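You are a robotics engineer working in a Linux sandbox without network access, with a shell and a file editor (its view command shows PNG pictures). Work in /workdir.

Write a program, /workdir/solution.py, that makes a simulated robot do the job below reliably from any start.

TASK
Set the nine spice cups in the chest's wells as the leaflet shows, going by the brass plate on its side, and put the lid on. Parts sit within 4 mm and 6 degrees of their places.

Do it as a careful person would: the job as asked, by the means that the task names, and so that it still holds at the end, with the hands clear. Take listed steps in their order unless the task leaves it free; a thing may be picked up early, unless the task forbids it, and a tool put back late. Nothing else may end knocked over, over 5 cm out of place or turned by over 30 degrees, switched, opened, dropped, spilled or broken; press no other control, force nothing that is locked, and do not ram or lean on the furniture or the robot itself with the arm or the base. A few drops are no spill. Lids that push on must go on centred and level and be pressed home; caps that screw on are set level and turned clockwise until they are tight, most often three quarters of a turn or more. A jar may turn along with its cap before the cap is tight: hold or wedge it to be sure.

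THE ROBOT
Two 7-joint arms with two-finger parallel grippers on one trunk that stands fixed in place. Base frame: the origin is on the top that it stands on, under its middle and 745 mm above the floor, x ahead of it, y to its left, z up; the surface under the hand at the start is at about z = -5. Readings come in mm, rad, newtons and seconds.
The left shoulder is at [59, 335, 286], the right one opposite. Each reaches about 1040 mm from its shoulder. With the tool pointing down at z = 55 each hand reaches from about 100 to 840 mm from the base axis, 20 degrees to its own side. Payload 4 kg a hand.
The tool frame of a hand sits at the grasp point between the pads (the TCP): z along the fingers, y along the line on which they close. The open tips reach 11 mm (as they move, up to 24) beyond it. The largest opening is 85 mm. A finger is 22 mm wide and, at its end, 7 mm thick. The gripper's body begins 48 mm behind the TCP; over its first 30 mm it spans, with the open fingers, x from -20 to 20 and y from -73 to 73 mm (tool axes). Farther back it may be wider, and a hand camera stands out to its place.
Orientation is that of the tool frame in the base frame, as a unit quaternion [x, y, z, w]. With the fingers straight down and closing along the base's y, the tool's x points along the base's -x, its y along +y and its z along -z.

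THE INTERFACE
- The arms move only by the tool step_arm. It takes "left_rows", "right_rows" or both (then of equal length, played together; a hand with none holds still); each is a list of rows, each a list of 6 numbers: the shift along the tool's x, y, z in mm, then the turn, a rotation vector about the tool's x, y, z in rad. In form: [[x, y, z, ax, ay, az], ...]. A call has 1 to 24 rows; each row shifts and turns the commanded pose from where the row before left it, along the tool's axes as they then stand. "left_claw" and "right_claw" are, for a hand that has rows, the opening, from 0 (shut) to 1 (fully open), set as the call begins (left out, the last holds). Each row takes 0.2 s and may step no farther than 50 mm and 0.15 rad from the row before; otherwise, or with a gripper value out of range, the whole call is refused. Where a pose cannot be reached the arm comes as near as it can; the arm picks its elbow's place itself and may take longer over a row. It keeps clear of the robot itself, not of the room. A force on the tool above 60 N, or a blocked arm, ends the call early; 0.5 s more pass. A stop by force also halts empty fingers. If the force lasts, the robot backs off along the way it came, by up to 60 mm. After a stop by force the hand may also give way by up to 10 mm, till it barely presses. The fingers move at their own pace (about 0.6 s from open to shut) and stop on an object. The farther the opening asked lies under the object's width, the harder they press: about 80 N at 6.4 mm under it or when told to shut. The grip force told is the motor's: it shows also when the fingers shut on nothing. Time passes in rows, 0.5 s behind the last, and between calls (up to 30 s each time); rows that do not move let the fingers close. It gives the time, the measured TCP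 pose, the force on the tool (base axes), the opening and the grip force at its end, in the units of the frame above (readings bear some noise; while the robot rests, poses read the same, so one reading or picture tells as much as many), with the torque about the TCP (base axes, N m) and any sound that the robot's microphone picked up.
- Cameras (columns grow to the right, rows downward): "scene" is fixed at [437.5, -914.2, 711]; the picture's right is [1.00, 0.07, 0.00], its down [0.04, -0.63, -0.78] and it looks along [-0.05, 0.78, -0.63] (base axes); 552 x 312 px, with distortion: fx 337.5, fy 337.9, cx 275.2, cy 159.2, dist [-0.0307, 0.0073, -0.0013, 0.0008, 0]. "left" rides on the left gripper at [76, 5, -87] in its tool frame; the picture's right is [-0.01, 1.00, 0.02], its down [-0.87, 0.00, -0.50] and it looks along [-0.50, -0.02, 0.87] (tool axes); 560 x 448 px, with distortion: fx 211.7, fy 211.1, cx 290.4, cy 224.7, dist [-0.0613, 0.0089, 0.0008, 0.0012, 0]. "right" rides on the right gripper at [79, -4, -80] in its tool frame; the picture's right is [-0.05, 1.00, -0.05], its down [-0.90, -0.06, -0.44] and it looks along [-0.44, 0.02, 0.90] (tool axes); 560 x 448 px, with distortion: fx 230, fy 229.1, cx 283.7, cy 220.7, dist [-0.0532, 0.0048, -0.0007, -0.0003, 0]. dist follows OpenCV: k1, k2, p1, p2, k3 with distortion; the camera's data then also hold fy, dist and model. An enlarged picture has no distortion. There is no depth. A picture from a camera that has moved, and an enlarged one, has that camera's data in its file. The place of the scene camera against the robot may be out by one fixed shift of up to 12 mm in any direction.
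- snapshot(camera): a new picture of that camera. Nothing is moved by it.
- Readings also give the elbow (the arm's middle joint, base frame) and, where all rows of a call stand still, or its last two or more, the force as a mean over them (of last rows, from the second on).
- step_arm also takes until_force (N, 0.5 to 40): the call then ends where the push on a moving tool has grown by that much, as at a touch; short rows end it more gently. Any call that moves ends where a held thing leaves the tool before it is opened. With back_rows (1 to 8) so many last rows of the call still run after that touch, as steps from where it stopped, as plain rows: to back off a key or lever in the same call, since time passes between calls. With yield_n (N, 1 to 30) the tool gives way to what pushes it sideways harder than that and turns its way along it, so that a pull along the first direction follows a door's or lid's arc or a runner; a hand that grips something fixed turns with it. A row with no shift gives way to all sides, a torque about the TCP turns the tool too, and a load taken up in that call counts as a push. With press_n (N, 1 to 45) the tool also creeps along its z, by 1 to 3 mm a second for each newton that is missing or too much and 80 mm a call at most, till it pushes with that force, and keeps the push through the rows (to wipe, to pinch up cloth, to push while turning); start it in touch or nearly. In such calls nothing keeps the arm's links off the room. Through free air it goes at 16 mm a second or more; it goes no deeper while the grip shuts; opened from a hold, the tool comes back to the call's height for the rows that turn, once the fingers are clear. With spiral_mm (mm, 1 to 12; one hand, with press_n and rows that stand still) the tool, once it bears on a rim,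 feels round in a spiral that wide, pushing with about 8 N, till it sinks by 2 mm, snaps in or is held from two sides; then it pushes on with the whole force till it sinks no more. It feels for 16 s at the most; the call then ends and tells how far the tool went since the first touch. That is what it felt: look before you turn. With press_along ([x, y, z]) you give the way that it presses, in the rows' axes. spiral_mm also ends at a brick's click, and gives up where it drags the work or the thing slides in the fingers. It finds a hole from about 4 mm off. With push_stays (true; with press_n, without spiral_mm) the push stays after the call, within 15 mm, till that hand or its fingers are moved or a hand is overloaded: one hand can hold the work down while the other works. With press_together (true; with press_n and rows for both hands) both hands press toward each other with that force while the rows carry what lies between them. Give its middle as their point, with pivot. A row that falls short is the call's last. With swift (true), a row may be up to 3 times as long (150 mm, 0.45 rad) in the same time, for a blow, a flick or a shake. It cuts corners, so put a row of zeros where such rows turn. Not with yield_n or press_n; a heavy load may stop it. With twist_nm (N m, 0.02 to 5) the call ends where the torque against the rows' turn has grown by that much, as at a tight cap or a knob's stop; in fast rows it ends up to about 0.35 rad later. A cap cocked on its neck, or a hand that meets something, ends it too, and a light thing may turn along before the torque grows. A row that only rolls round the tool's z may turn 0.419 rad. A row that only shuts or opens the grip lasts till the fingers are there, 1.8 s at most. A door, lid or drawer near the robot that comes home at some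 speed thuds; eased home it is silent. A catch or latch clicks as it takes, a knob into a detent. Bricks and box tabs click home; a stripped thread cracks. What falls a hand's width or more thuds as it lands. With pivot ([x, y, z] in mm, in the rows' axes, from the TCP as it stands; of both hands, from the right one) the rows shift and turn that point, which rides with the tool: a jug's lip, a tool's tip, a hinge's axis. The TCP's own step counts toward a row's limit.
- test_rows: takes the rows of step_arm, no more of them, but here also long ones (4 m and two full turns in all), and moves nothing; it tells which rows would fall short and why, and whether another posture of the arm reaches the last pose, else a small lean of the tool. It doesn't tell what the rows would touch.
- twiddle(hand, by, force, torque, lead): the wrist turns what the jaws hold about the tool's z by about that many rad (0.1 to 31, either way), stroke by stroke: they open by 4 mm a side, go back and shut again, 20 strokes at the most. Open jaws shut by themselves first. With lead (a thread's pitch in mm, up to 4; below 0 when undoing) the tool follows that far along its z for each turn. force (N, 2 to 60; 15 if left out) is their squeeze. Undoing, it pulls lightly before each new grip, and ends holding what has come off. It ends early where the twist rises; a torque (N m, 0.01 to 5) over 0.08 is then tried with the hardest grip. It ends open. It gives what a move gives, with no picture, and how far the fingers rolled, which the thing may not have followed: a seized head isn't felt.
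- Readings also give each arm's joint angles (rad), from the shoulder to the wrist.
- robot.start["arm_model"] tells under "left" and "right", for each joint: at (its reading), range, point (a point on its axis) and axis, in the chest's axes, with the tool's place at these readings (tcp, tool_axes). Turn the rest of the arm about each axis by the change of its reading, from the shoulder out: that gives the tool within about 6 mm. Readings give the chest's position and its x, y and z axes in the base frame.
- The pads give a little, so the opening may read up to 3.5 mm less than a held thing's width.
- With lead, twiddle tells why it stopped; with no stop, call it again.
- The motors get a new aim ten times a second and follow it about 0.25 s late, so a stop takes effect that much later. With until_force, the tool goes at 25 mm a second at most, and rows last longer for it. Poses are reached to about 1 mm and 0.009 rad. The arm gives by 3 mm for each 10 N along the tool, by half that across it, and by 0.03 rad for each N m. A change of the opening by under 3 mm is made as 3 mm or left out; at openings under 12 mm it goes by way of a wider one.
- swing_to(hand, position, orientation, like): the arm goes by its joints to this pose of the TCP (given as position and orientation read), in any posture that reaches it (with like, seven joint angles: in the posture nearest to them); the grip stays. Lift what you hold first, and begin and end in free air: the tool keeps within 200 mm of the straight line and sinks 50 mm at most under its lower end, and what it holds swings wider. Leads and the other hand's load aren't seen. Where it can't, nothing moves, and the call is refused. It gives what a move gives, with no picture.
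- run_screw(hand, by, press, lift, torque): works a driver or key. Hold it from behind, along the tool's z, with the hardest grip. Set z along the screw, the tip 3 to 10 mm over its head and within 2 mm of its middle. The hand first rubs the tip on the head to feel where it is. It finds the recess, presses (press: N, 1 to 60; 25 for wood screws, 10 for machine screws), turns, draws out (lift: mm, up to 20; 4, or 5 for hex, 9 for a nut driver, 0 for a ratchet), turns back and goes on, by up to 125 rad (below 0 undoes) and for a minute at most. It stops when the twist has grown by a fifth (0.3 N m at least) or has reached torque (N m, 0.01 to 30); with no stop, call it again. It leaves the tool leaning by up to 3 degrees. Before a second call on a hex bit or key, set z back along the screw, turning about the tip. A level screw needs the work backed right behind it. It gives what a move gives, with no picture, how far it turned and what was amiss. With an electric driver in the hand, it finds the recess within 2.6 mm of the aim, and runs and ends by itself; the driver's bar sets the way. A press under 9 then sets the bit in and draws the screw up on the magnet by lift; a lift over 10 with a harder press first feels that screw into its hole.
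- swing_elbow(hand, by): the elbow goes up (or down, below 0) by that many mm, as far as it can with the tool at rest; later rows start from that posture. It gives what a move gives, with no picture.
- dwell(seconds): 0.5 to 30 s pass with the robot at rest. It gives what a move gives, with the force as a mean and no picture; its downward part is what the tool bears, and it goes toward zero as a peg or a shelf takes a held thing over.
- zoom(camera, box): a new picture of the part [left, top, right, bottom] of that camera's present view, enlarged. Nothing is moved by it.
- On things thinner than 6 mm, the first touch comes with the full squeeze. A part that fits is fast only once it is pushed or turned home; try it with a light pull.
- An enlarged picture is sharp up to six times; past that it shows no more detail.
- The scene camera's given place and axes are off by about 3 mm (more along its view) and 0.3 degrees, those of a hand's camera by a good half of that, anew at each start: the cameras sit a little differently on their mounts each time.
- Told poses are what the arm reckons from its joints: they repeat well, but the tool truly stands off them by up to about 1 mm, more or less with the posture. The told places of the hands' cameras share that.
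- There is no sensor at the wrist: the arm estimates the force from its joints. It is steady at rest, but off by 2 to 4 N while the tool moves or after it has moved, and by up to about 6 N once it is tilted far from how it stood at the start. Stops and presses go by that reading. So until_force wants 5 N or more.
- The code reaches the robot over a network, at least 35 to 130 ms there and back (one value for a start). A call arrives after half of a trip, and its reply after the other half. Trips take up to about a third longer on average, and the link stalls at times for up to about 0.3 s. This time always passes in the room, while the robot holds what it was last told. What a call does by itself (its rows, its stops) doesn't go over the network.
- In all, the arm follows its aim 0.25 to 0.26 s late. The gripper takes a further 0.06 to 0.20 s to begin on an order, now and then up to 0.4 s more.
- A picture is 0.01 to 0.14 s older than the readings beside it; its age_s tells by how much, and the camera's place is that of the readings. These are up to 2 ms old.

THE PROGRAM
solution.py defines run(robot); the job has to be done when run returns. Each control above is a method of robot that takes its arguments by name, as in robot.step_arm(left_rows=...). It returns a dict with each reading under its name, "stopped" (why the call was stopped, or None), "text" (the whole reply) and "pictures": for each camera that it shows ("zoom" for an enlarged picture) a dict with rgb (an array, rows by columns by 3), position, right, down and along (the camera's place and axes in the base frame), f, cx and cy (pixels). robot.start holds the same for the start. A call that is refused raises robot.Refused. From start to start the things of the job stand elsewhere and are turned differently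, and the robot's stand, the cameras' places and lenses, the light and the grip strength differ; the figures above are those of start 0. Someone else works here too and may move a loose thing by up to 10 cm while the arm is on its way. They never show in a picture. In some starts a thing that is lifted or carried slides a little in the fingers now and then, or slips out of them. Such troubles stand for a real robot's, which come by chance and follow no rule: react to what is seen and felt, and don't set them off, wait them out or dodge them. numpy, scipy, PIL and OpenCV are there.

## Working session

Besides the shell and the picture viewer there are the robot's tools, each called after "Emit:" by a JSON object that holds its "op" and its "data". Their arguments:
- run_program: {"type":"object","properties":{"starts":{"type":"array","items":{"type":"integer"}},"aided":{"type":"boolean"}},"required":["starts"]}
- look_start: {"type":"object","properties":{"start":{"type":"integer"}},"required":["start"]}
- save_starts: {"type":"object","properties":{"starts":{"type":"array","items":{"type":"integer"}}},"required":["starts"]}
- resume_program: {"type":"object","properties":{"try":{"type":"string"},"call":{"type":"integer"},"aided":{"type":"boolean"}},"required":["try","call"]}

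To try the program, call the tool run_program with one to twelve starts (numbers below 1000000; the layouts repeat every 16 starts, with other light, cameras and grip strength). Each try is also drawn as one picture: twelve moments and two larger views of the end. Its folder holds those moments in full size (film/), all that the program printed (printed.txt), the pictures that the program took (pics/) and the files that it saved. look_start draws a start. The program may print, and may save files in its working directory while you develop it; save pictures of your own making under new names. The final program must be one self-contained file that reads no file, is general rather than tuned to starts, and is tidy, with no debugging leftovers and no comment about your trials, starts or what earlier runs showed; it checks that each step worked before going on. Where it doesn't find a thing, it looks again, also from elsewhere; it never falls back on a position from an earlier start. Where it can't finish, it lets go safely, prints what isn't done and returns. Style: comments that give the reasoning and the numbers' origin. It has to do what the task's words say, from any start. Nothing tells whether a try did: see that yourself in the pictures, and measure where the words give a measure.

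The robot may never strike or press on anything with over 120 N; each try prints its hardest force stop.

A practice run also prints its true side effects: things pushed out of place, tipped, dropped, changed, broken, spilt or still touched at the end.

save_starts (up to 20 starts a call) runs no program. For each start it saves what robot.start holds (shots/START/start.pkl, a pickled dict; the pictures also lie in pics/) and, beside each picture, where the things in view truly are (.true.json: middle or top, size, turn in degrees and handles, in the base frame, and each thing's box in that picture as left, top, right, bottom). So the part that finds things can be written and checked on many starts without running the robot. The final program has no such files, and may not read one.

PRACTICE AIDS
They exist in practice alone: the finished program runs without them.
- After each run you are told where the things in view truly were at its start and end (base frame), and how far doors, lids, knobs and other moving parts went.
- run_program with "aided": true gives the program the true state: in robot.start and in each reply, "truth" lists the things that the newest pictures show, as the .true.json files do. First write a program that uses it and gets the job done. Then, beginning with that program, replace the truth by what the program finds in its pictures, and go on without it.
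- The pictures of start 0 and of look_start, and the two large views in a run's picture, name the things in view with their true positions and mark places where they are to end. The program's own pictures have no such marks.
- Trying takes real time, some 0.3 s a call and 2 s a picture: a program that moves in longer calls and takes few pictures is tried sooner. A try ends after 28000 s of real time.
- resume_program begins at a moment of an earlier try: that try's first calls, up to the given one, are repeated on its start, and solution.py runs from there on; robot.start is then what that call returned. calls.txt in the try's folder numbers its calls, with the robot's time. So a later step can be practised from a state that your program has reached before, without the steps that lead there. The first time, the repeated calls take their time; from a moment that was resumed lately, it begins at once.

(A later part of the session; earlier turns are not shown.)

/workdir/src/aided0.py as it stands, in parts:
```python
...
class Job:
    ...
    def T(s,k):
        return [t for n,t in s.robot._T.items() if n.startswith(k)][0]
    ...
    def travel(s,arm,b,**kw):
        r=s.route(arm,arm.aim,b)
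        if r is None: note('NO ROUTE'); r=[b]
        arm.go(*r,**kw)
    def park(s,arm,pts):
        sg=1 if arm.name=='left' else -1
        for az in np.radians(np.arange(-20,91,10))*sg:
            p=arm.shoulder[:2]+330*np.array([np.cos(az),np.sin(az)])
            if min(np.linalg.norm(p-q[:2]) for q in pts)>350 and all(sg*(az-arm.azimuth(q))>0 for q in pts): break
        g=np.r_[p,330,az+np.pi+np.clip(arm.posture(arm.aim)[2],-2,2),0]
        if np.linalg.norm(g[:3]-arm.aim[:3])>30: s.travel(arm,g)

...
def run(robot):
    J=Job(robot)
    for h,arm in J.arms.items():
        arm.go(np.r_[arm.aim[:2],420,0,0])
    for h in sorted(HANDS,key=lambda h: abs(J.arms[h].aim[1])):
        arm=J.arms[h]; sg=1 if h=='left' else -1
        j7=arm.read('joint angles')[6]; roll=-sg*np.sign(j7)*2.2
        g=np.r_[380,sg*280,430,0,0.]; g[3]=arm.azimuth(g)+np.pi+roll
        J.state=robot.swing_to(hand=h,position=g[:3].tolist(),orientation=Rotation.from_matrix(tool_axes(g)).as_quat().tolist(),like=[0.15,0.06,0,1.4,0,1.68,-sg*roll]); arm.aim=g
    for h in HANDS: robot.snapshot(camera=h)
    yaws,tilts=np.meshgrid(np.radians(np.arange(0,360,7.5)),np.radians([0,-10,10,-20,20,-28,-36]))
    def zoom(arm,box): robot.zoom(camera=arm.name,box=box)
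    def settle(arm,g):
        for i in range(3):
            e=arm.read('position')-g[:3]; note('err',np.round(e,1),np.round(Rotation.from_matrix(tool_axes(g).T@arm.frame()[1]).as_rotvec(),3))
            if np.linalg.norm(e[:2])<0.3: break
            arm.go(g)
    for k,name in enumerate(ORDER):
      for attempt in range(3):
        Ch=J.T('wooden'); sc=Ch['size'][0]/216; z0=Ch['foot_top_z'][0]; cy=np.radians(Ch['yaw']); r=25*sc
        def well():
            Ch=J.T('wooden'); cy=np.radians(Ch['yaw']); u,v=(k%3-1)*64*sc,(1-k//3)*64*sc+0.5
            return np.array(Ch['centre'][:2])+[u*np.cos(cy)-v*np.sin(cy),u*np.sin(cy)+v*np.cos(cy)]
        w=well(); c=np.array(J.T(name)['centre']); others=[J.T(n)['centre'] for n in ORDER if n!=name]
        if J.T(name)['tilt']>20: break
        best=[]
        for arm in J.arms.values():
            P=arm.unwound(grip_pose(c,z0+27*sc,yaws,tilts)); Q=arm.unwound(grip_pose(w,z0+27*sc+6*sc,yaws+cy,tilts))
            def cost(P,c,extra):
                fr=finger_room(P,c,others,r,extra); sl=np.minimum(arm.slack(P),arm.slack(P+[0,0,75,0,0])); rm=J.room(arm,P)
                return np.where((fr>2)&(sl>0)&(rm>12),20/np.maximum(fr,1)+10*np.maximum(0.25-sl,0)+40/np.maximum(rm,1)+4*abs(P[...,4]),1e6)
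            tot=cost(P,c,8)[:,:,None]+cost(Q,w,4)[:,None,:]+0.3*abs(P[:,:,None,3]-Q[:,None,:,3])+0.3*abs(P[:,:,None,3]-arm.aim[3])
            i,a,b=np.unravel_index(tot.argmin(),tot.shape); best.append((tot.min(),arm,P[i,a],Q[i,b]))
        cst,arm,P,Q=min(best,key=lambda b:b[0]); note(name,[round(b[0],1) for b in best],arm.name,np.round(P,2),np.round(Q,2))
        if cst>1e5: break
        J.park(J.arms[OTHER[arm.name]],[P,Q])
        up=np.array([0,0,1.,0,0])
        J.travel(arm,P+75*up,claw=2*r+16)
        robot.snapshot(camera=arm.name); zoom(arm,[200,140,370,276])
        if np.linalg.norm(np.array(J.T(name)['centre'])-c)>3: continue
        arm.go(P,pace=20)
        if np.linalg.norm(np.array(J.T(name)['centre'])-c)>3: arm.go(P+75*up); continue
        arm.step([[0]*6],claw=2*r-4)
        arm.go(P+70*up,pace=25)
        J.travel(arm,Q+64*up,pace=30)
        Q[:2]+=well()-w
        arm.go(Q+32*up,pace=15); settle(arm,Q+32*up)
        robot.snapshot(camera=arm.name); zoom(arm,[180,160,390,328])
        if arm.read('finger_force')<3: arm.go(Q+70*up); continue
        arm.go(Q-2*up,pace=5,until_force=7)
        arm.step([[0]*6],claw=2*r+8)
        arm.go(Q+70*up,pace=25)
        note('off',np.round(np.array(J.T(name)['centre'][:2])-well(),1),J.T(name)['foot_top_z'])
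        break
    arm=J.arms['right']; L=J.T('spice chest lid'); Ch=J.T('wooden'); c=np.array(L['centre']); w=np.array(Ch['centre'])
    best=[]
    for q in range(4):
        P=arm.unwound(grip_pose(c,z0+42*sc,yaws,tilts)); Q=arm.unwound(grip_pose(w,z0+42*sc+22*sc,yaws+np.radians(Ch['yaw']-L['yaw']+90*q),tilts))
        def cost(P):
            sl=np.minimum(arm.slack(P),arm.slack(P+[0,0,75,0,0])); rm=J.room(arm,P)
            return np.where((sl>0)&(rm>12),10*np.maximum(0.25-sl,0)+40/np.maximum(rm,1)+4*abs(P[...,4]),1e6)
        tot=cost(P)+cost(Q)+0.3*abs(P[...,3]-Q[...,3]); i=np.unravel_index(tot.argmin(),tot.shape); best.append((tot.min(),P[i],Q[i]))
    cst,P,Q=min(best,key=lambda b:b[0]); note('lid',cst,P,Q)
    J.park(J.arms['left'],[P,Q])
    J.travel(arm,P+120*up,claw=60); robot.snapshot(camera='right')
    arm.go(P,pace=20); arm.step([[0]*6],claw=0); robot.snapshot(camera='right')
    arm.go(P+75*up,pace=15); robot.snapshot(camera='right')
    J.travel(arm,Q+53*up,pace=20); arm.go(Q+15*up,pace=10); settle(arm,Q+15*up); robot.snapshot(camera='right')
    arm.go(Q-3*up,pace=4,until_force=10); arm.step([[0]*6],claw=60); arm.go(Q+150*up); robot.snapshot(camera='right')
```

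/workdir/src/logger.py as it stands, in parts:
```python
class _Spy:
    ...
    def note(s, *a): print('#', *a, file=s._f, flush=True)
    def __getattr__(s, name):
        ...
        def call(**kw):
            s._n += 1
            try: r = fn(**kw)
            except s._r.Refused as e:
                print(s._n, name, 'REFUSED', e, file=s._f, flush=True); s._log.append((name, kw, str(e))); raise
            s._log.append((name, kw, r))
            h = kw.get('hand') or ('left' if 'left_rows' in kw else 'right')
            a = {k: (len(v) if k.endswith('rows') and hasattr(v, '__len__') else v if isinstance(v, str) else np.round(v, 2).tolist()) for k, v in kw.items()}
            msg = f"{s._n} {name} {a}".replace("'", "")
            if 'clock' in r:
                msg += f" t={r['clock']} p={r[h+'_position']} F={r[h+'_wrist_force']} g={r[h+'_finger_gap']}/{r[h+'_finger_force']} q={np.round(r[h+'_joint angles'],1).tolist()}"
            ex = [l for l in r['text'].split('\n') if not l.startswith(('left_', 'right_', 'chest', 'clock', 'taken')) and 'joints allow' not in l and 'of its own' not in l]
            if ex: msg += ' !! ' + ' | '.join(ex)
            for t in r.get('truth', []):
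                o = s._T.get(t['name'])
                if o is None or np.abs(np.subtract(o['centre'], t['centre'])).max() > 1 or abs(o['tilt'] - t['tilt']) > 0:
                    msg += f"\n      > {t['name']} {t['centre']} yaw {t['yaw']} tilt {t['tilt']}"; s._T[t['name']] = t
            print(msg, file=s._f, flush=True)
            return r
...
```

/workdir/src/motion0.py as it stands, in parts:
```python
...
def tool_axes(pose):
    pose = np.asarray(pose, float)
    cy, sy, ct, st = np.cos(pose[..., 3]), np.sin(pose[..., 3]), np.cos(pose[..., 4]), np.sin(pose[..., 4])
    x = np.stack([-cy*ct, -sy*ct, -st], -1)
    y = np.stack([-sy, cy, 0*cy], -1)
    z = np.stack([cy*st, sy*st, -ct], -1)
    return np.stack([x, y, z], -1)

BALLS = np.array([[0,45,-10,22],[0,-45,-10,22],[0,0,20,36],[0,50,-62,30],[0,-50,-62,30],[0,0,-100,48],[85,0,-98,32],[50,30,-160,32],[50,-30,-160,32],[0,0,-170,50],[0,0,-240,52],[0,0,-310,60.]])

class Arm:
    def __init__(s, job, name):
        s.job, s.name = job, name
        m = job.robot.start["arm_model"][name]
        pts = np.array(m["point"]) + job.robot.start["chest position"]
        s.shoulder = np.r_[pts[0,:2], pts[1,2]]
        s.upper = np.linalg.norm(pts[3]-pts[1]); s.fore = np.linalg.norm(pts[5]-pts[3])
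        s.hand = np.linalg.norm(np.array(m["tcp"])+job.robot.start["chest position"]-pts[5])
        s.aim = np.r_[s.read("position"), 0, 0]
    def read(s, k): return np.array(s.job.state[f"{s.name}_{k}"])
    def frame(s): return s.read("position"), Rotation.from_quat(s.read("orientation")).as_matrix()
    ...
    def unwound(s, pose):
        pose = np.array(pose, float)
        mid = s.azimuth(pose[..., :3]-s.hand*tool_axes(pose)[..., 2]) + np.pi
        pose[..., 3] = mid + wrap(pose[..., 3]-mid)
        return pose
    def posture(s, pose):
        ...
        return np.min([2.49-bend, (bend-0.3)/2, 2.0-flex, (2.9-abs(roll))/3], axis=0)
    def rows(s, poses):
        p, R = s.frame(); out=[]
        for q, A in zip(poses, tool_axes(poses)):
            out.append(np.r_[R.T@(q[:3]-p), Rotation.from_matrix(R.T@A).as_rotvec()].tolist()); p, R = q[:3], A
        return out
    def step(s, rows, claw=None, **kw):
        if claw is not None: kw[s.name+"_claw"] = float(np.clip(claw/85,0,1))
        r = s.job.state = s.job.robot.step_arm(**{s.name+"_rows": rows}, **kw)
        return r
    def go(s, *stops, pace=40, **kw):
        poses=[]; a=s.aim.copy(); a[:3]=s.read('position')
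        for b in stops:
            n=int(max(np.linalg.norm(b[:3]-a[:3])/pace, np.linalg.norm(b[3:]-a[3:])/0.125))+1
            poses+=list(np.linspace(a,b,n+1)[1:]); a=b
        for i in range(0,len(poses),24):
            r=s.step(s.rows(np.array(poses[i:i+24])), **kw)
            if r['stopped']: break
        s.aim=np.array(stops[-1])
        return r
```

View /workdir/tmp/a.png

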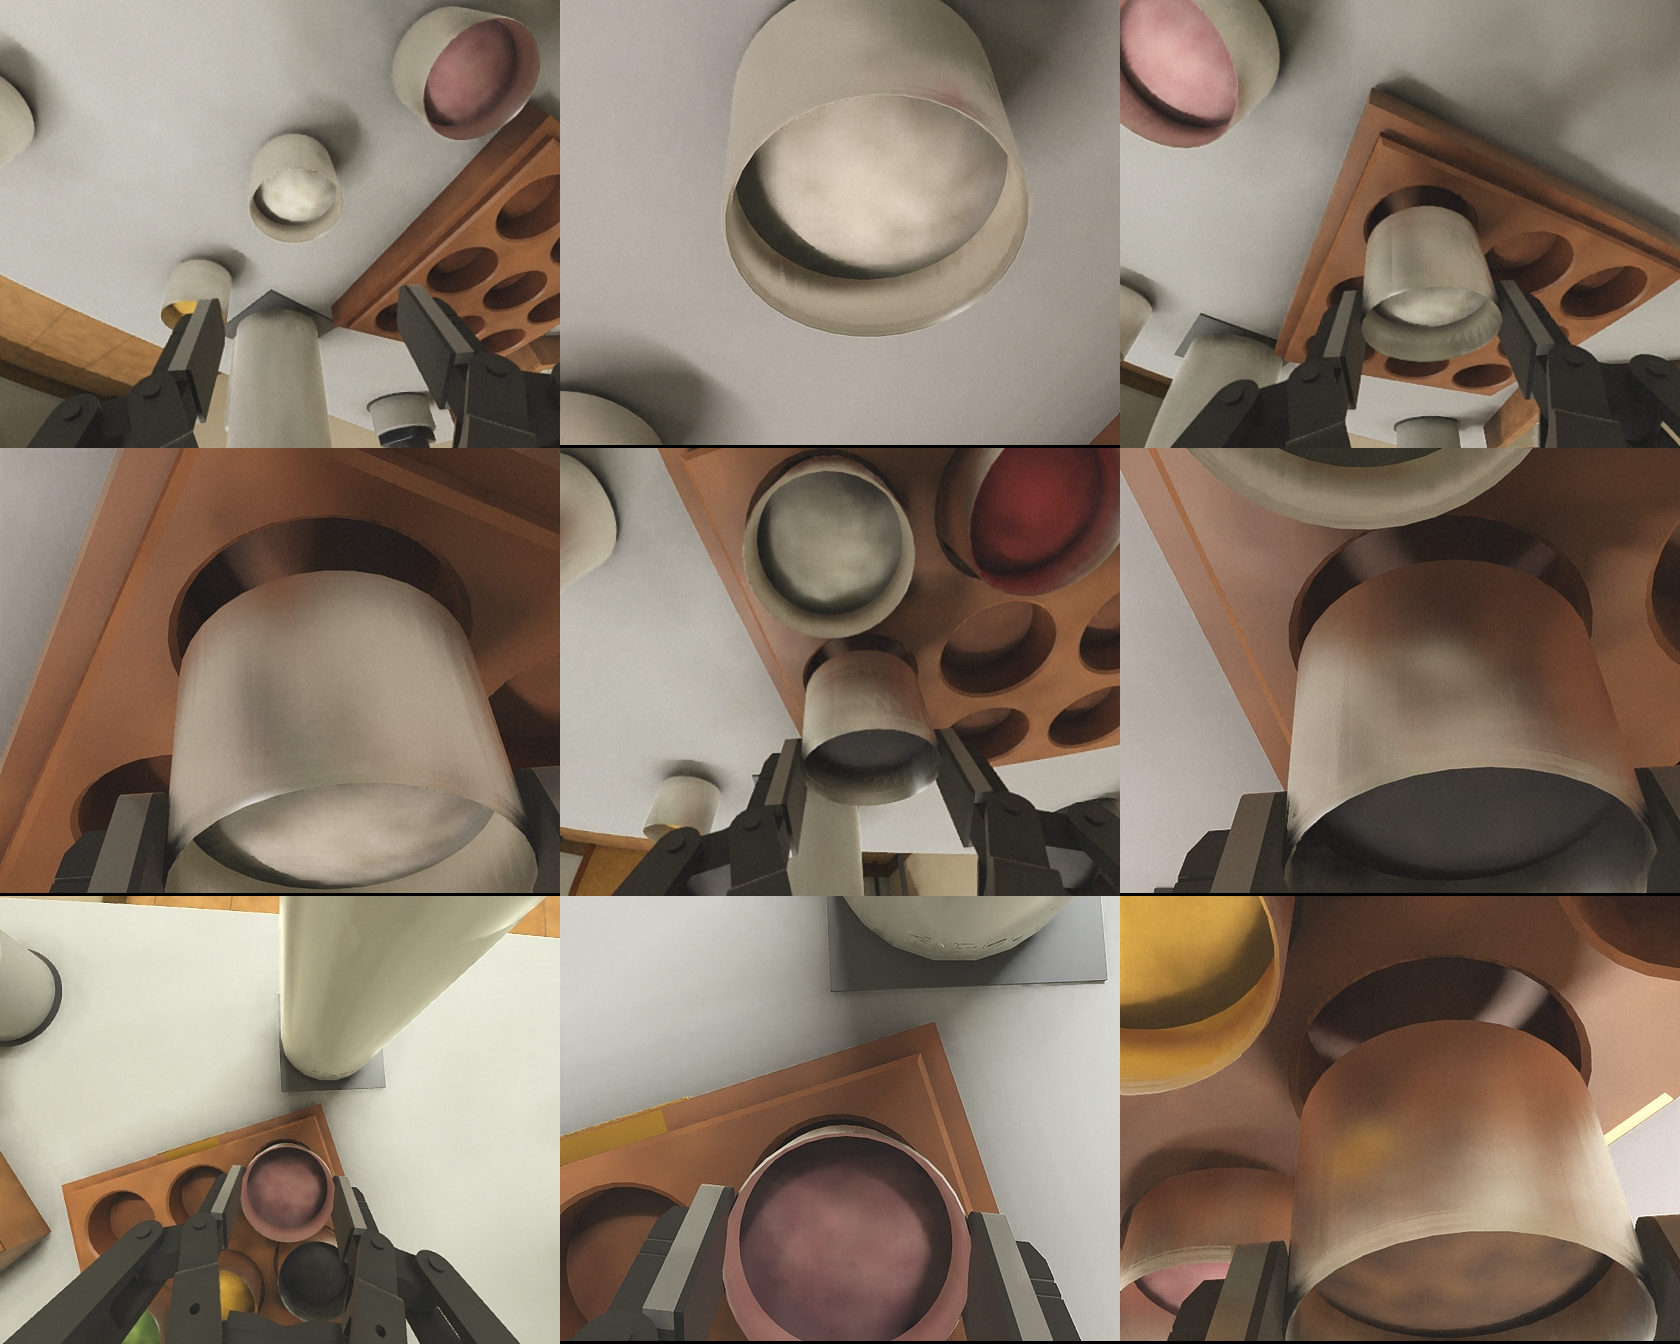

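```bash
cd /workdir && python3 - <<'EOF'
import pickle,numpy as np
from scipy.spatial.transform import Rotation
log=pickle.load(open(f'runs/004_start1/log.pkl','rb'))
P=[]
for n,kw,r in log[1:]:
    if isinstance(r,dict):
        if 'clock' in r: st=r
        if r['pictures']: P.append((kw['camera'],st,list(r['pictures'].values())[0]))
h,st,p=P[17]
R=Rotation.from_quat(st[h+'_orientation']).as_matrix(); t=np.array(st[h+'_position'])
print(st[h+'_finger_gap'],R.T@(p['position']-t))
for uv in ((1288-1120,792-448),(1240-1120,796-448),(1635-1120,768-448)):
    d=R.T@(p['along']+p['right']*(uv[0]-p['cx'])/p['f']+p['down']*(uv[1]-p['cy'])/p['f']); o=R.T@(p['position']-t)
    print(o+d*(11-o[0])/d[0])
s=open('src/motion0.py').read()
s=s.replace("s.aim = np.r_[s.read(\"position\"), 0, 0]","s.aim = np.r_[s.read(\"position\"), 0, 0]; s.cmd=s.frame()")
a=s.index("    def rows(s, poses):")
s=s[:a]+'''    def rows(s, poses):
        p, R = s.cmd; out=[]
        for q, A in zip(poses, tool_axes(poses)):
            out.append(np.r_[R.T@(q[:3]-p), Rotation.from_matrix(R.T@A).as_rotvec()].tolist()); p, R = q[:3], A
        s.cmd=p,R
        return out
    def step(s, rows, claw=None, **kw):
        if claw is not None: kw[s.name+"_claw"] = float(np.clip(claw/85,0,1))
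        r = s.job.state = s.job.robot.step_arm(**{s.name+"_rows": rows}, **kw)
        return r
    def swing(s,g):
        sg=1 if s.name=='left' else -1
        bend,flex,roll,elbow=s.posture(g); e=elbow-s.shoulder; az=g[3]-roll-np.pi
        like=[-sg*az,np.arctan2(e[0]*np.cos(az)+e[1]*np.sin(az),e[2]),0,bend,0,flex,-sg*roll]
        s.job.state=s.job.robot.swing_to(hand=s.name,position=g[:3].tolist(),orientation=Rotation.from_matrix(tool_axes(g)).as_quat().tolist(),like=[float(v) for v in like]); s.aim=g; s.cmd=g[:3],tool_axes(g)
    def go(s, *stops, pace=40, **kw):
        poses=[]; a=s.aim.copy()
        for b in stops:
            n=int(max(np.linalg.norm(b[:3]-a[:3])/pace, np.linalg.norm(b[3:]-a[3:])/0.125))+1
            poses+=list(np.linspace(a,b,n+1)[1:]); a=b
        for i in range(0,len(poses),24):
            r=s.step(s.rows(np.array(poses[i:i+24])), **kw)
            if r['stopped'] or 'out of reach' in r['text']:
                p,R=s.cmd=s.frame(); note('stopped:',r['stopped'],[k for k in r if not k.startswith(('left_','right_'))])
                s.aim=s.unwound(np.r_[p,np.arctan2(-R[0,1],R[1,1]),-np.arcsin(R[2,0])])
                if 'left the tool' in r['text']: raise Lost
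                return r
        s.aim=np.array(stops[-1])
        return r
class Lost(Exception): pass
'''
s=s.replace("[[0,45,-10,22],[0,-45,-10,22],[0,0,20,36],[0,50,-62,30],[0,-50,-62,30],[0,0,-100,48]","[[0,42,-10,16],[0,-42,-10,16],[0,0,20,27],[0,50,-62,23],[0,-50,-62,23],[0,0,-100,42]")
open('src/motion0.py','w').write(s)
s=open('src/aided0.py').read()
s=s.replace("""        J.state=robot.swing_to(hand=h,position=g[:3].tolist(),orientation=Rotation.from_matrix(tool_axes(g)).as_quat().tolist(),like=[0.15,0.06,0,1.4,0,1.68,-sg*roll]); arm.aim=g""","        arm.swing(g)")
s=s.replace("for i in range(3):\n            e=","for i in range(1):\n            e=").replace("            if np.linalg.norm(e[:2])<0.3: break\n            arm.go(g)\n","")
s=s.replace("330*np.array","380*np.array").replace("g=np.r_[p,330,","g=np.r_[p,330,")
s=s.replace("        J.travel(arm,P+75*up,claw=2*r+16)\n","        J.travel(arm,P+75*up,claw=2*r+16)\n        if abs(arm.read('joint angles')[2])>0.9: arm.swing(arm.aim)\n")
a=s.index("        arm.go(P+70*up,pace=25)"); b=s.index("        arm.step([[0]*6],claw=2*r+8)")
s=s[:a]+"        try:\n"+''.join('    '+l+'\n' for l in s[a:b].splitlines())+"        except Lost:\n            g=arm.aim.copy(); g[2]=max(g[2],130); arm.go(g); robot.dwell(seconds=1); robot.snapshot(camera=arm.name); note('LOST',name,J.T(name)); continue\n"+s[b:]
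s=s.replace("rm>12","rm>3")
a=s.index("    arm=J.arms['right']; L=")
body=s[a:]
s=s[:a]+"    for attempt in range(3):\n      try:\n"+''.join('    '+l+'\n' for l in body.splitlines())+"        break\n      except Lost:\n        g=arm.aim.copy(); g[2]=200; arm.go(g); robot.dwell(seconds=1); robot.snapshot(camera=arm.name); note('LOST lid',J.T('spice chest lid'))\n"
s=s.replace("        arm.go(P,pace=20); arm.step([[0]*6],claw=0)","        if np.linalg.norm(np.array(J.T('spice chest lid')['centre'])-c)>3: continue\n        arm.go(P,pace=20); arm.step([[0]*6],claw=0)")
open('src/aided0.py','w').write(s)
EOF
cat src/motion0.py src/aided0.py src/logger.py > solution.py; python3 -m py_compile solution.py
```

```text
52.4 [ 75.836564    -3.97830319 -83.96951032]
[ 11.         -25.14064805  18.3671433 ]
[ 11.         -32.58851525  18.14679002]
[11.         27.87800952 18.57161664]
```

Emit:
{"op": "run_program", "data": {"starts": [0,2,3,5,6,7,8,9], "aided": true}}

```text
start 0: the program ran to its end; ended at 226 s after 159 calls; force stops 1, the hardest at 84 N; side effects: none; picture: runs/005_start0/film.png
truly, at the start (base frame, mm): wooden spice chest middle [338.0, -205.0, 9.0], turned 64.0 degrees; yellow turmeric cup middle [265.0, 11.0, 16.0], turned -171.0 degrees; red chilli powder cup middle [337.0, 327.0, 16.0], turned 91.0 degrees; black mustard seed cup middle [91.0, 51.0, 16.0], turned -125.0 degrees; brown cumin cup middle [21.0, 162.0, 16.0], turned -131.0 degrees; white urad dal cup middle [272.0, 91.0, 16.0], turned 146.0 degrees; green cardamom cup middle [168.0, 163.0, 16.0], turned 150.0 degrees; orange masoor dal cup middle [371.0, 59.0, 16.0], turned 33.0 degrees; pink rock salt cup middle [397.0, 179.0, 16.0], turned -69.0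 degrees; purple dried kokum cup middle [181.0, -43.0, 16.0], turned -113.0 degrees; spice chest lid middle [510.0, -435.0, 24.0], turned -161.0 degrees; leaflet middle [650.0, -5.0, 131.0], turned -56.0 degrees
truly, at the end (base frame, mm): wooden spice chest middle [337.0, -205.0, 9.0], turned 64.0 degrees; yellow turmeric cup middle [336.0, -205.0, 21.0], turned -168.0 degrees; red chilli powder cup middle [280.0, -178.0, 21.0], turned 95.0 degrees; black mustard seed cup middle [309.0, -261.0, 21.0], turned 172.0 degrees; brown cumin cup middle [392.0, -232.0, 21.0], turned -172.0 degrees; white urad dal cup middle [253.0, -234.0, 21.0], turned 150.0 degrees; green cardamom cup middle [365.0, -149.0, 21.0], turned 124.0 degrees; orange masoor dal cup middle [308.0, -122.0, 21.0], turned 29.0 degrees; pink rock salt cup middle [366.0, -288.0, 21.0], turned -42.0 degrees; purple dried kokum cup middle [422.0, -176.0, 32.0], turned -130.0 degrees; spice chest lid middle [338.0, -204.0, 56.0], turned 155.0 degrees; leaflet middle [650.0, -5.0, 131.0], turned -56.0 degrees

start 2: the program ran to its end; ended at 214 s after 166 calls; force stops 0; side effects: none; picture: runs/005_start2/film.png
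truly, at the start (base frame, mm): wooden spice chest middle [355.0, -289.0, 9.0], turned -110.0 degrees; yellow turmeric cup middle [457.0, 88.0, 16.0], turned -25.0 degrees; red chilli powder cup middle [363.0, -65.0, 16.0], turned 13.0 degrees; black mustard seed cup middle [359.0, 53.0, 16.0], turned -98.0 degrees; brown cumin cup middle [246.0, 29.0, 16.0], turned 2.0 degrees; white urad dal cup middle [344.0, 255.0, 16.0], turned 151.0 degrees; green cardamom cup middle [432.0, -92.0, 16.0], turned 161.0 degrees; orange masoor dal cup middle [181.0, 114.0, 16.0], turned -112.0 degrees; pink rock salt cup middle [107.0, -103.0, 16.0], turned -6.0 degrees; purple dried kokum cup middle [259.0, -102.0, 16.0], turned -75.0 degrees; spice chest lid middle [197.0, -581.0, 25.0], turned 79.0 degrees; leaflet middle [641.0, -223.0, 134.0], turned -80.0 degrees
truly, at the end (base frame, mm): wooden spice chest middle [355.0, -289.0, 9.0], turned -110.0 degrees; yellow turmeric cup middle [360.0, -289.0, 32.0], turned -4.0 degrees; red chilli powder cup middle [419.0, -312.0, 23.0], turned -44.0 degrees; black mustard seed cup middle [379.0, -226.0, 23.0], turned -96.0 degrees; brown cumin cup middle [292.0, -266.0, 23.0], turned 35.0 degrees; white urad dal cup middle [442.0, -249.0, 23.0], turned 153.0 degrees; green cardamom cup middle [332.0, -353.0, 23.0], turned 161.0 degrees; orange masoor dal cup middle [395.0, -375.0, 23.0], turned -174.0 degrees; pink rock salt cup middle [316.0, -203.0, 23.0], turned -4.0 degrees; purple dried kokum cup middle [270.0, -330.0, 23.0], turned -73.0 degrees; spice chest lid middle [352.0, -288.0, 59.0], turned 71.0 degrees; leaflet middle [641.0, -223.0, 134.0], turned -80.0 degrees

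start 3: the program ran to its end; ended at 175 s after 141 calls; force stops 0; side effects: none; picture: runs/005_start3/film.png
truly, at the start (base frame, mm): wooden spice chest middle [312.0, 153.0, 11.0], turned -7.0 degrees; yellow turmeric cup middle [436.0, 538.0, 17.0], turned 56.0 degrees; red chilli powder cup middle [389.0, 435.0, 17.0], turned -7.0 degrees; black mustard seed cup middle [614.0, 534.0, 17.0], turned -98.0 degrees; brown cumin cup middle [530.0, 326.0, 17.0], turned -134.0 degrees; white urad dal cup middle [481.0, 399.0, 17.0], turned -61.0 degrees; green cardamom cup middle [460.0, 322.0, 17.0], turned 10.0 degrees; orange masoor dal cup middle [353.0, 331.0, 17.0], turned 64.0 degrees; pink rock salt cup middle [268.0, 518.0, 17.0], turned -76.0 degrees; purple dried kokum cup middle [243.0, 386.0, 17.0], turned -1.0 degrees; spice chest lid middle [197.0, -121.0, 26.0], turned 43.0 degrees; leaflet middle [653.0, 88.0, 138.0], turned -101.0 degrees
truly, at the end (base frame, mm): wooden spice chest middle [313.0, 155.0, 11.0], turned -7.0 degrees; yellow turmeric cup middle [313.0, 155.0, 23.0], turned 20.0 degrees; red chilli powder cup middle [320.0, 217.0, 23.0], turned -120.0 degrees; black mustard seed cup middle [251.0, 163.0, 23.0], turned -96.0 degrees; brown cumin cup middle [306.0, 92.0, 23.0], turned -126.0 degrees; white urad dal cup middle [259.0, 224.0, 23.0], turned -60.0 degrees; green cardamom cup middle [375.0, 149.0, 23.0], turned 21.0 degrees; orange masoor dal cup middle [383.0, 211.0, 23.0], turned 66.0 degrees; pink rock salt cup middle [244.0, 100.0, 23.0], turned 166.0 degrees; purple dried kokum cup middle [368.0, 87.0, 23.0], turned -45.0 degrees; spice chest lid middle [313.0, 154.0, 46.0], turned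 83.0 degrees; leaflet middle [653.0, 88.0, 138.0], turned -101.0 degrees

start 5: the program ran to its end; ended at 207 s after 152 calls; force stops 0; side effects: none; picture: runs/005_start5/film.png
truly, at the start (base frame, mm): wooden spice chest middle [367.0, -60.0, 11.0], turned -102.0 degrees; yellow turmeric cup middle [400.0, 273.0, 18.0], turned -53.0 degrees; red chilli powder cup middle [409.0, 408.0, 18.0], turned -126.0 degrees; black mustard seed cup middle [557.0, 266.0, 18.0], turned 55.0 degrees; brown cumin cup middle [495.0, 158.0, 18.0], turned -101.0 degrees; white urad dal cup middle [385.0, 178.0, 18.0], turned -87.0 degrees; green cardamom cup middle [231.0, 354.0, 18.0], turned -128.0 degrees; orange masoor dal cup middle [534.0, 378.0, 18.0], turned 49.0 degrees; pink rock salt cup middle [281.0, 237.0, 18.0], turned -92.0 degrees; purple dried kokum cup middle [162.0, 130.0, 18.0], turned 119.0 degrees; spice chest lid middle [283.0, -380.0, 26.0], turned -77.0 degrees; leaflet middle [601.0, -142.0, 140.0], turned -94.0 degrees
truly, at the end (base frame, mm): wooden spice chest middle [364.0, -59.0, 11.0], turned -102.0 degrees; yellow turmeric cup middle [364.0, -59.0, 23.0], turned -19.0 degrees; red chilli powder cup middle [423.0, -72.0, 23.0], turned -132.0 degrees; black mustard seed cup middle [377.0, -1.0, 23.0], turned -17.0 degrees; brown cumin cup middle [306.0, -46.0, 23.0], turned -151.0 degrees; white urad dal cup middle [436.0, -13.0, 23.0], turned -84.0 degrees; green cardamom cup middle [351.0, -117.0, 23.0], turned -132.0 degrees; orange masoor dal cup middle [410.0, -129.0, 23.0], turned 50.0 degrees; pink rock salt cup middle [319.0, 13.0, 23.0], turned -96.0 degrees; purple dried kokum cup middle [294.0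, -104.0, 23.0], turned 107.0 degrees; spice chest lid middle [365.0, -59.0, 45.0], turned -102.0 degrees; leaflet middle [601.0, -142.0, 140.0], turned -94.0 degrees

start 6: the program ran to its end; ended at 208 s after 152 calls; force stops 0; side effects: none; picture: runs/005_start6/film.png
truly, at the start (base frame, mm): wooden spice chest middle [424.0, -52.0, 4.0], turned -173.0 degrees; yellow turmeric cup middle [353.0, 162.0, 12.0], turned 69.0 degrees; red chilli powder cup middle [418.0, 232.0, 12.0], turned 81.0 degrees; black mustard seed cup middle [248.0, 176.0, 12.0], turned -69.0 degrees; brown cumin cup middle [338.0, 232.0, 12.0], turned -30.0 degrees; white urad dal cup middle [102.0, 192.0, 12.0], turned -18.0 degrees; green cardamom cup middle [342.0, 367.0, 12.0], turned -61.0 degrees; orange masoor dal cup middle [245.0, 298.0, 12.0], turned -12.0 degrees; pink rock salt cup middle [228.0, -41.0, 12.0], turned -76.0 degrees; purple dried kokum cup middle [510.0, 260.0, 12.0], turned -175.0 degrees; spice chest lid middle [391.0, -363.0, 20.0], turned 76.0 degrees; leaflet middle [678.0, -34.0, 123.0], turned -77.0 degrees
truly, at the end (base frame, mm): wooden spice chest middle [424.0, -52.0, 4.0], turned -173.0 degrees; yellow turmeric cup middle [424.0, -52.0, 18.0], turned 95.0 degrees; red chilli powder cup middle [432.0, -118.0, 18.0], turned 81.0 degrees; black mustard seed cup middle [488.0, -46.0, 18.0], turned -97.0 degrees; brown cumin cup middle [417.0, 13.0, 18.0], turned -15.0 degrees; white urad dal cup middle [497.0, -110.0, 18.0], turned -19.0 degrees; green cardamom cup middle [359.0, -61.0, 18.0], turned -53.0 degrees; orange masoor dal cup middle [368.0, -125.0, 18.0], turned -13.0 degrees; pink rock salt cup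 middle [481.0, 19.0, 18.0], turned -130.0 degrees; purple dried kokum cup middle [351.0, 5.0, 18.0], turned -143.0 degrees; spice chest lid middle [425.0, -52.0, 42.0], turned 97.0 degrees; leaflet middle [678.0, -34.0, 123.0], turned -77.0 degrees

start 7: the program ran to its end; ended at 212 s after 149 calls; force stops 0; side effects: none; picture: runs/005_start7/film.png
truly, at the start (base frame, mm): wooden spice chest middle [403.0, -72.0, 5.0], turned 169.0 degrees; yellow turmeric cup middle [575.0, 210.0, 12.0], turned 90.0 degrees; red chilli powder cup middle [543.0, 330.0, 12.0], turned -103.0 degrees; black mustard seed cup middle [499.0, 147.0, 12.0], turned 155.0 degrees; brown cumin cup middle [373.0, 237.0, 12.0], turned 17.0 degrees; white urad dal cup middle [362.0, 344.0, 12.0], turned -35.0 degrees; green cardamom cup middle [258.0, 206.0, 12.0], turned -98.0 degrees; orange masoor dal cup middle [202.0, 91.0, 12.0], turned -105.0 degrees; pink rock salt cup middle [327.0, 119.0, 12.0], turned -160.0 degrees; purple dried kokum cup middle [168.0, 208.0, 12.0], turned -89.0 degrees; spice chest lid middle [349.0, -359.0, 21.0], turned 10.0 degrees; leaflet middle [645.0, -152.0, 115.0], turned -89.0 degrees
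truly, at the end (base frame, mm): wooden spice chest middle [401.0, -72.0, 5.0], turned 169.0 degrees; yellow turmeric cup middle [401.0, -73.0, 19.0], turned 72.0 degrees; red chilli powder cup middle [389.0, -139.0, 19.0], turned -158.0 degrees; black mustard seed cup middle [466.0, -85.0, 19.0], turned 92.0 degrees; brown cumin cup middle [412.0, -8.0, 19.0], turned 35.0 degrees; white urad dal cup middle [453.0, -151.0, 19.0], turned -38.0 degrees; green cardamom cup middle [335.0, -60.0, 19.0], turned -101.0 degrees; orange masoor dal cup middle [323.0, -126.0, 19.0], turned -109.0 degrees; pink rock salt cup middle [477.0, -21.0, 19.0], turned 166.0 degrees; purple dried kokum cup middle [349.0, 6.0, 19.0], turned -100.0 degrees; spice chest lid middle [401.0, -73.0, 43.0], turned -11.0 degrees; leaflet middle [645.0, -152.0, 115.0], turned -89.0 degrees

start 8: the program ran to its end; ended at 185 s after 146 calls; force stops 0; side effects: none; picture: runs/005_start8/film.png
truly, at the start (base frame, mm): wooden spice chest middle [297.0, -256.0, 7.0], turned -2.0 degrees; yellow turmeric cup middle [341.0, 3.0, 14.0], turned -74.0 degrees; red chilli powder cup middle [280.0, -70.0, 14.0], turned -113.0 degrees; black mustard seed cup middle [149.0, -42.0, 14.0], turned -155.0 degrees; brown cumin cup middle [69.0, 156.0, 14.0], turned -70.0 degrees; white urad dal cup middle [568.0, 34.0, 14.0], turned 50.0 degrees; green cardamom cup middle [236.0, 41.0, 14.0], turned -157.0 degrees; orange masoor dal cup middle [449.0, 10.0, 14.0], turned 168.0 degrees; pink rock salt cup middle [357.0, 95.0, 14.0], turned 11.0 degrees; purple dried kokum cup middle [424.0, -63.0, 14.0], turned -104.0 degrees; spice chest lid middle [282.0, -569.0, 22.0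], turned -100.0 degrees; leaflet middle [605.0, -252.0, 128.0], turned -95.0 degrees
truly, at the end (base frame, mm): wooden spice chest middle [297.0, -256.0, 7.0], turned -2.0 degrees; yellow turmeric cup middle [297.0, -256.0, 20.0], turned -68.0 degrees; red chilli powder cup middle [300.0, -192.0, 20.0], turned -85.0 degrees; black mustard seed cup middle [233.0, -254.0, 20.0], turned 158.0 degrees; brown cumin cup middle [295.0, -318.0, 20.0], turned -20.0 degrees; white urad dal cup middle [236.0, -190.0, 20.0], turned 55.0 degrees; green cardamom cup middle [361.0, -258.0, 20.0], turned -159.0 degrees; orange masoor dal cup middle [363.0, -194.0, 20.0], turned 136.0 degrees; pink rock salt cup middle [231.0, -318.0, 20.0], turned 8.0 degrees; purple dried kokum cup middle [359.0, -321.0, 20.0], turned -106.0 degrees; spice chest lid middle [298.0, -256.0, 50.0], turned -88.0 degrees; leaflet middle [605.0, -252.0, 128.0], turned -95.0 degrees

start 9: the program ran to its end; ended at 194 s after 145 calls; force stops 0; side effects: none; picture: runs/005_start9/film.png
truly, at the start (base frame, mm): wooden spice chest middle [381.0, 194.0, 7.0], turned 69.0 degrees; yellow turmeric cup middle [437.0, 384.0, 14.0], turned -83.0 degrees; red chilli powder cup middle [515.0, 343.0, 14.0], turned -82.0 degrees; black mustard seed cup middle [449.0, 610.0, 14.0], turned 8.0 degrees; brown cumin cup middle [422.0, 496.0, 14.0], turned 165.0 degrees; white urad dal cup middle [342.0, 438.0, 14.0], turned 98.0 degrees; green cardamom cup middle [191.0, 600.0, 14.0], turned 77.0 degrees; orange masoor dal cup middle [201.0, 246.0, 14.0], turned -90.0 degrees; pink rock salt cup middle [281.0, 564.0, 14.0], turned 14.0 degrees; purple dried kokum cup middle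 [234.0, 396.0, 14.0], turned 135.0 degrees; spice chest lid middle [280.0, -89.0, 23.0], turned -73.0 degrees; leaflet middle [669.0, 224.0, 116.0], turned -101.0 degrees
truly, at the end (base frame, mm): wooden spice chest middle [384.0, 193.0, 7.0], turned 70.0 degrees; yellow turmeric cup middle [384.0, 192.0, 20.0], turned -104.0 degrees; red chilli powder cup middle [324.0, 218.0, 29.0], turned -19.0 degrees; black mustard seed cup middle [362.0, 134.0, 20.0], turned -124.0 degrees; brown cumin cup middle [443.0, 171.0, 20.0], turned 159.0 degrees; white urad dal cup middle [302.0, 156.0, 20.0], turned 70.0 degrees; green cardamom cup middle [406.0, 254.0, 20.0], turned 79.0 degrees; orange masoor dal cup middle [345.0, 275.0, 20.0], turned -89.0 degrees; pink rock salt cup middle [423.0, 112.0, 20.0], turned 33.0 degrees; purple dried kokum cup middle [465.0, 231.0, 20.0], turned 76.0 degrees; spice chest lid middle [385.0, 192.0, 51.0], turned -110.0 degrees; leaflet middle [669.0, 224.0, 116.0], turned -101.0 degrees
```

```bash
cd /workdir && cat > events.py <<'EOF'
"""Summarise what truly happened in aided runs: slips, slides, shoves, final state."""
import pickle,sys,glob,numpy as np
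from scipy.spatial.transform import Rotation
ORDER='white red orange black yellow green pink brown purple'.split()
def key(n): return 'lid' if 'lid' in n else 'chest' if 'wooden' in n else n.split()[0]
def verdict(T):
    C=T['chest']; sc=C['size'][0]/216; a=np.radians(C['yaw']); R=np.array([[np.cos(a),-np.sin(a)],[np.sin(a),np.cos(a)]]); bad=[]; z0=C['centre'][2]-14*sc
    for k,n in enumerate(ORDER):
        e=np.array(T[n]['centre'])-np.r_[C['centre'][:2]+R@[(k%3-1)*64*sc,(1-k//3)*64*sc+.5],z0+27*sc]
        if np.abs(e).max()>2.9 or T[n]['tilt']>3: bad.append((n,np.round(e).tolist(),T[n]['tilt']))
    e=np.array(T['lid']['centre'])-np.r_[C['centre'][:2],z0+50.5*sc]
    return bad,'lid',np.round(e,1).tolist(),(T['lid']['yaw']-C['yaw']+45)%90-45,T['lid']['tilt']
if __name__=='__main__':
  for d in sys.argv[1:]:
    log=pickle.load(open(d+'/log.pkl','rb')); T={key(t['name']):t for t in log[0][2]['truth']}; print('==',d); prev=log[0][2]; rel={}
    for i,(n,kw,r) in enumerate(log):
        if not isinstance(r,dict): print(i,'refused',r[:100]); continue
        st=r if 'clock' in r else prev
        if r['stopped'] and 'as was asked' not in r['stopped']: print(' ',i,'t',st['clock'],'STOP',r['stopped'][:70])
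        if n!='test_rows' and 'out of reach' in r['text']: print(' ',i,'REACH')
        for t in r.get('truth',[]):
            k=key(t['name']); c=np.array(t['centre']); held=None
            for h in ('left','right'):
                if st[h+'_finger_force']>3 and st[h+'_finger_gap']>8 and np.linalg.norm(c-st[h+'_position'])<50: held=h
            if held:
                x=Rotation.from_quat(st[held+'_orientation']).inv().apply(c-st[held+'_position'])
                if k in rel and (np.abs(x-rel[k][0]).max()>1.6 or abs(t['tilt']-rel[k][1])>1): print(' ',i,'t',st['clock'],'slide',k,np.round(x-rel[k][0],1),'tilt',t['tilt'],'F',st[held+'_wrist_force'])
                rel[k]=(x,t['tilt'])
            else:
                if np.abs(c-T[k]['centre']).max()>4 or abs(t['tilt']-T[k]['tilt'])>3: print(' ',i,'t',st['clock'],'fell' if k in rel else 'moved',k,T[k]['centre'],'->',t['centre'],'yaw',T[k]['yaw'],t['yaw'],'tilt',t['tilt'])
                rel.pop(k,None)
            T[k]=t
        prev=st
    print('  end',*verdict(T))
EOF
python3 events.py runs/005_*; grep -h "# err" runs/005_start[03]/log.txt | head -12;  grep -h "# stopped" runs/005_start*/log.txt | sort | uniq -c | sort -rn | cut -c1-260| head -3;  grep -h '!!' runs/005_start*/log.txt | sed 's/.*!!/!!/' | grep -v 'as was asked' | cut -c1-300 | head
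```

```text
== runs/005_start0
  123 t 173.8 STOP stopped in row 4 (left hand): the force on the tool passed its limit a
  125 t 181.3 fell purple [181.0, -43.0, 16.0] -> [188.0, -47.0, 16.0] yaw -113.0 -123.0 tilt 0
  143 t 200.1 moved purple [419.0, -176.0, 22.0] -> [422.0, -176.0, 32.0] yaw -127.0 -129.0 tilt 46
  156 t 223.0 slide lid [-0.3  0.3  0.1] tilt 3 F [-0.1, -2.3, -2.6]
  end [('purple', [2.0, 0.0, 10.0], 45)] lid [1.0, 1.0, 11.5] 1.0 4
== runs/005_start2
  47 t 66.8 fell orange [396.0, -374.0, 42.0] -> [395.0, -375.0, 23.0] yaw -170.0 -174.0 tilt 0
  54 t 75.5 STOP stopped in row 3 (right hand): the held thing left the tool; the comma
  64 t 83.8 STOP stopped in row 3 (right hand): the held thing left the tool; the comma
  64 t 83.8 fell black [358.0, 58.0, 16.0] -> [324.0, 39.0, 16.0] yaw -105.0 -98.0 tilt 0
  93 t 121.1 slide yellow [-0.2 -0.7 -0.7] tilt 2 F [0.4, -0.8, -1.3]
  94 t 122.1 fell yellow [345.0, -289.0, 46.0] -> [347.0, -289.0, 44.0] yaw -1.0 -1.0 tilt 8
  95 t 123.2 moved yellow [347.0, -289.0, 44.0] -> [361.0, -289.0, 35.0] yaw -1.0 -9.0 tilt 38
  103 t 137.3 moved yellow [361.0, -289.0, 35.0] -> [359.0, -289.0, 32.0] yaw -9.0 -4.0 tilt 22
  end [('yellow', [5.0, 0.0, 9.0], 22)] lid [-3.0, 1.0, 11.8] 1.0 2
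== runs/005_start3
  end [] lid [0.0, -1.0, -0.7] 0.0 0
== runs/005_start5
  95 t 138.2 moved pink [281.0, 237.0, 18.0] -> [347.0, 248.0, 18.0] yaw -92.0 -91.0 tilt 0
  end [] lid [1.0, 0.0, 0.0] 0.0 0
== runs/005_start6
  94 t 127.4 moved pink [228.0, -41.0, 12.0] -> [281.0, -95.0, 12.0] yaw -76.0 -77.0 tilt 0
  end [] lid [1.0, 0.0, 0.8] 0.0 0
== runs/005_start7
  52 t 76.9 moved black [499.0, 147.0, 12.0] -> [510.0, 228.0, 12.0] yaw 155.0 154.0 tilt 0
  end [] lid [0.0, -1.0, 0.3] 0.0 0
== runs/005_start8
  140 t 179.1 slide lid [1.2 0.3 2.3] tilt 2 F [-0.1, -1.9, -1.7]
  143 t 182.2 slide lid [ 0.3  0.5 -0.9] tilt 0 F [-0.1, -3.4, -1.7]
  end [] lid [1.0, 0.0, 6.7] 4.0 0
== runs/005_start9
  33 t 39.7 moved red [325.0, 215.0, 21.0] -> [325.0, 218.0, 29.0] yaw -36.0 -20.0 tilt 22
  109 t 141.6 slide brown [ 0.7 -0.2  7. ] tilt 0 F [-1.6, -0.5, 1.3]
  139 t 188.4 slide lid [0.2 1.  3.8] tilt 0 F [-0.3, -1.3, -6.4]
  142 t 191.3 slide lid [-0.1  0.3  0.1] tilt 2 F [-0.6, -1.4, -3.5]
  end [('red', [0.0, 3.0, 9.0], 21)] lid [1.0, -1.0, 7.7] 0.0 4
# err [ 0.2  0.3 -0.6] [0.004 0.    0.003]
# err [-0.2  0.5 -2.2] [-0.001  0.002  0.001]
# err [-1.  -0.1 -2.5] [-0.001  0.002 -0.002]
# err [ 0.4  0.4 -0.1] [0.001 0.    0.001]
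# err [-0.8 -0.6 -1.6] [0.001 0.004 0.003]
# err [0.3 0.7 0.8] [-0.001  0.006 -0.002]
# err [-0.3  0.2 -2.6] [ 0.005 -0.006 -0.003]
# err [-1.4  0.1  0. ] [-0.     0.003  0.005]
# err [0.5 1.8 0.2] [ 0.    -0.003 -0.007]
# err [0.7 1.3 0.8] [ 0.    -0.003 -0.004]
# err [-1.8 -0.3  2.4] [-0.002 -0.001 -0.005]
# err [ 0.   0.1 -0. ] [0.003 0.001 0.   ]
     16 # stopped: stopped in row 7 (left hand): the force on the tool changed by as much as was asked; the commanded pose now lies on the row's line, as far along as the tool got ['stopped', 'text', 'clock', "left joints allow a turn about the tool's z of", '
     15 # stopped: stopped in row 7 (right hand): the force on the tool changed by as much as was asked; the commanded pose now lies on the row's line, as far along as the tool got ['stopped', 'text', 'clock', "right joints allow a turn about the tool's z of",
      2 # stopped: stopped in row 5 (right hand): the force on the tool changed by as much as was asked; the commanded pose now lies on the row's line, as far along as the tool got ['stopped', 'text', 'clock', "right joints allow a turn about the tool's z of",
!! stops so far: 1, the hardest at 84 N | stopped in row 4 (left hand): the force on the tool passed its limit at 84 N (the readings are from after the stop); the commanded pose is now the measured one
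!! stops so far: 1, the hardest at 84 N
!! stops so far: 1, the hardest at 84 N
!! stops so far: 1, the hardest at 84 N
!! stops so far: 1, the hardest at 84 N
!! stops so far: 1, the hardest at 84 N
!! stops so far: 1, the hardest at 84 N
!! stops so far: 1, the hardest at 84 N
!! stops so far: 1, the hardest at 84 N
!! stops so far: 1, the hardest at 84 N
```

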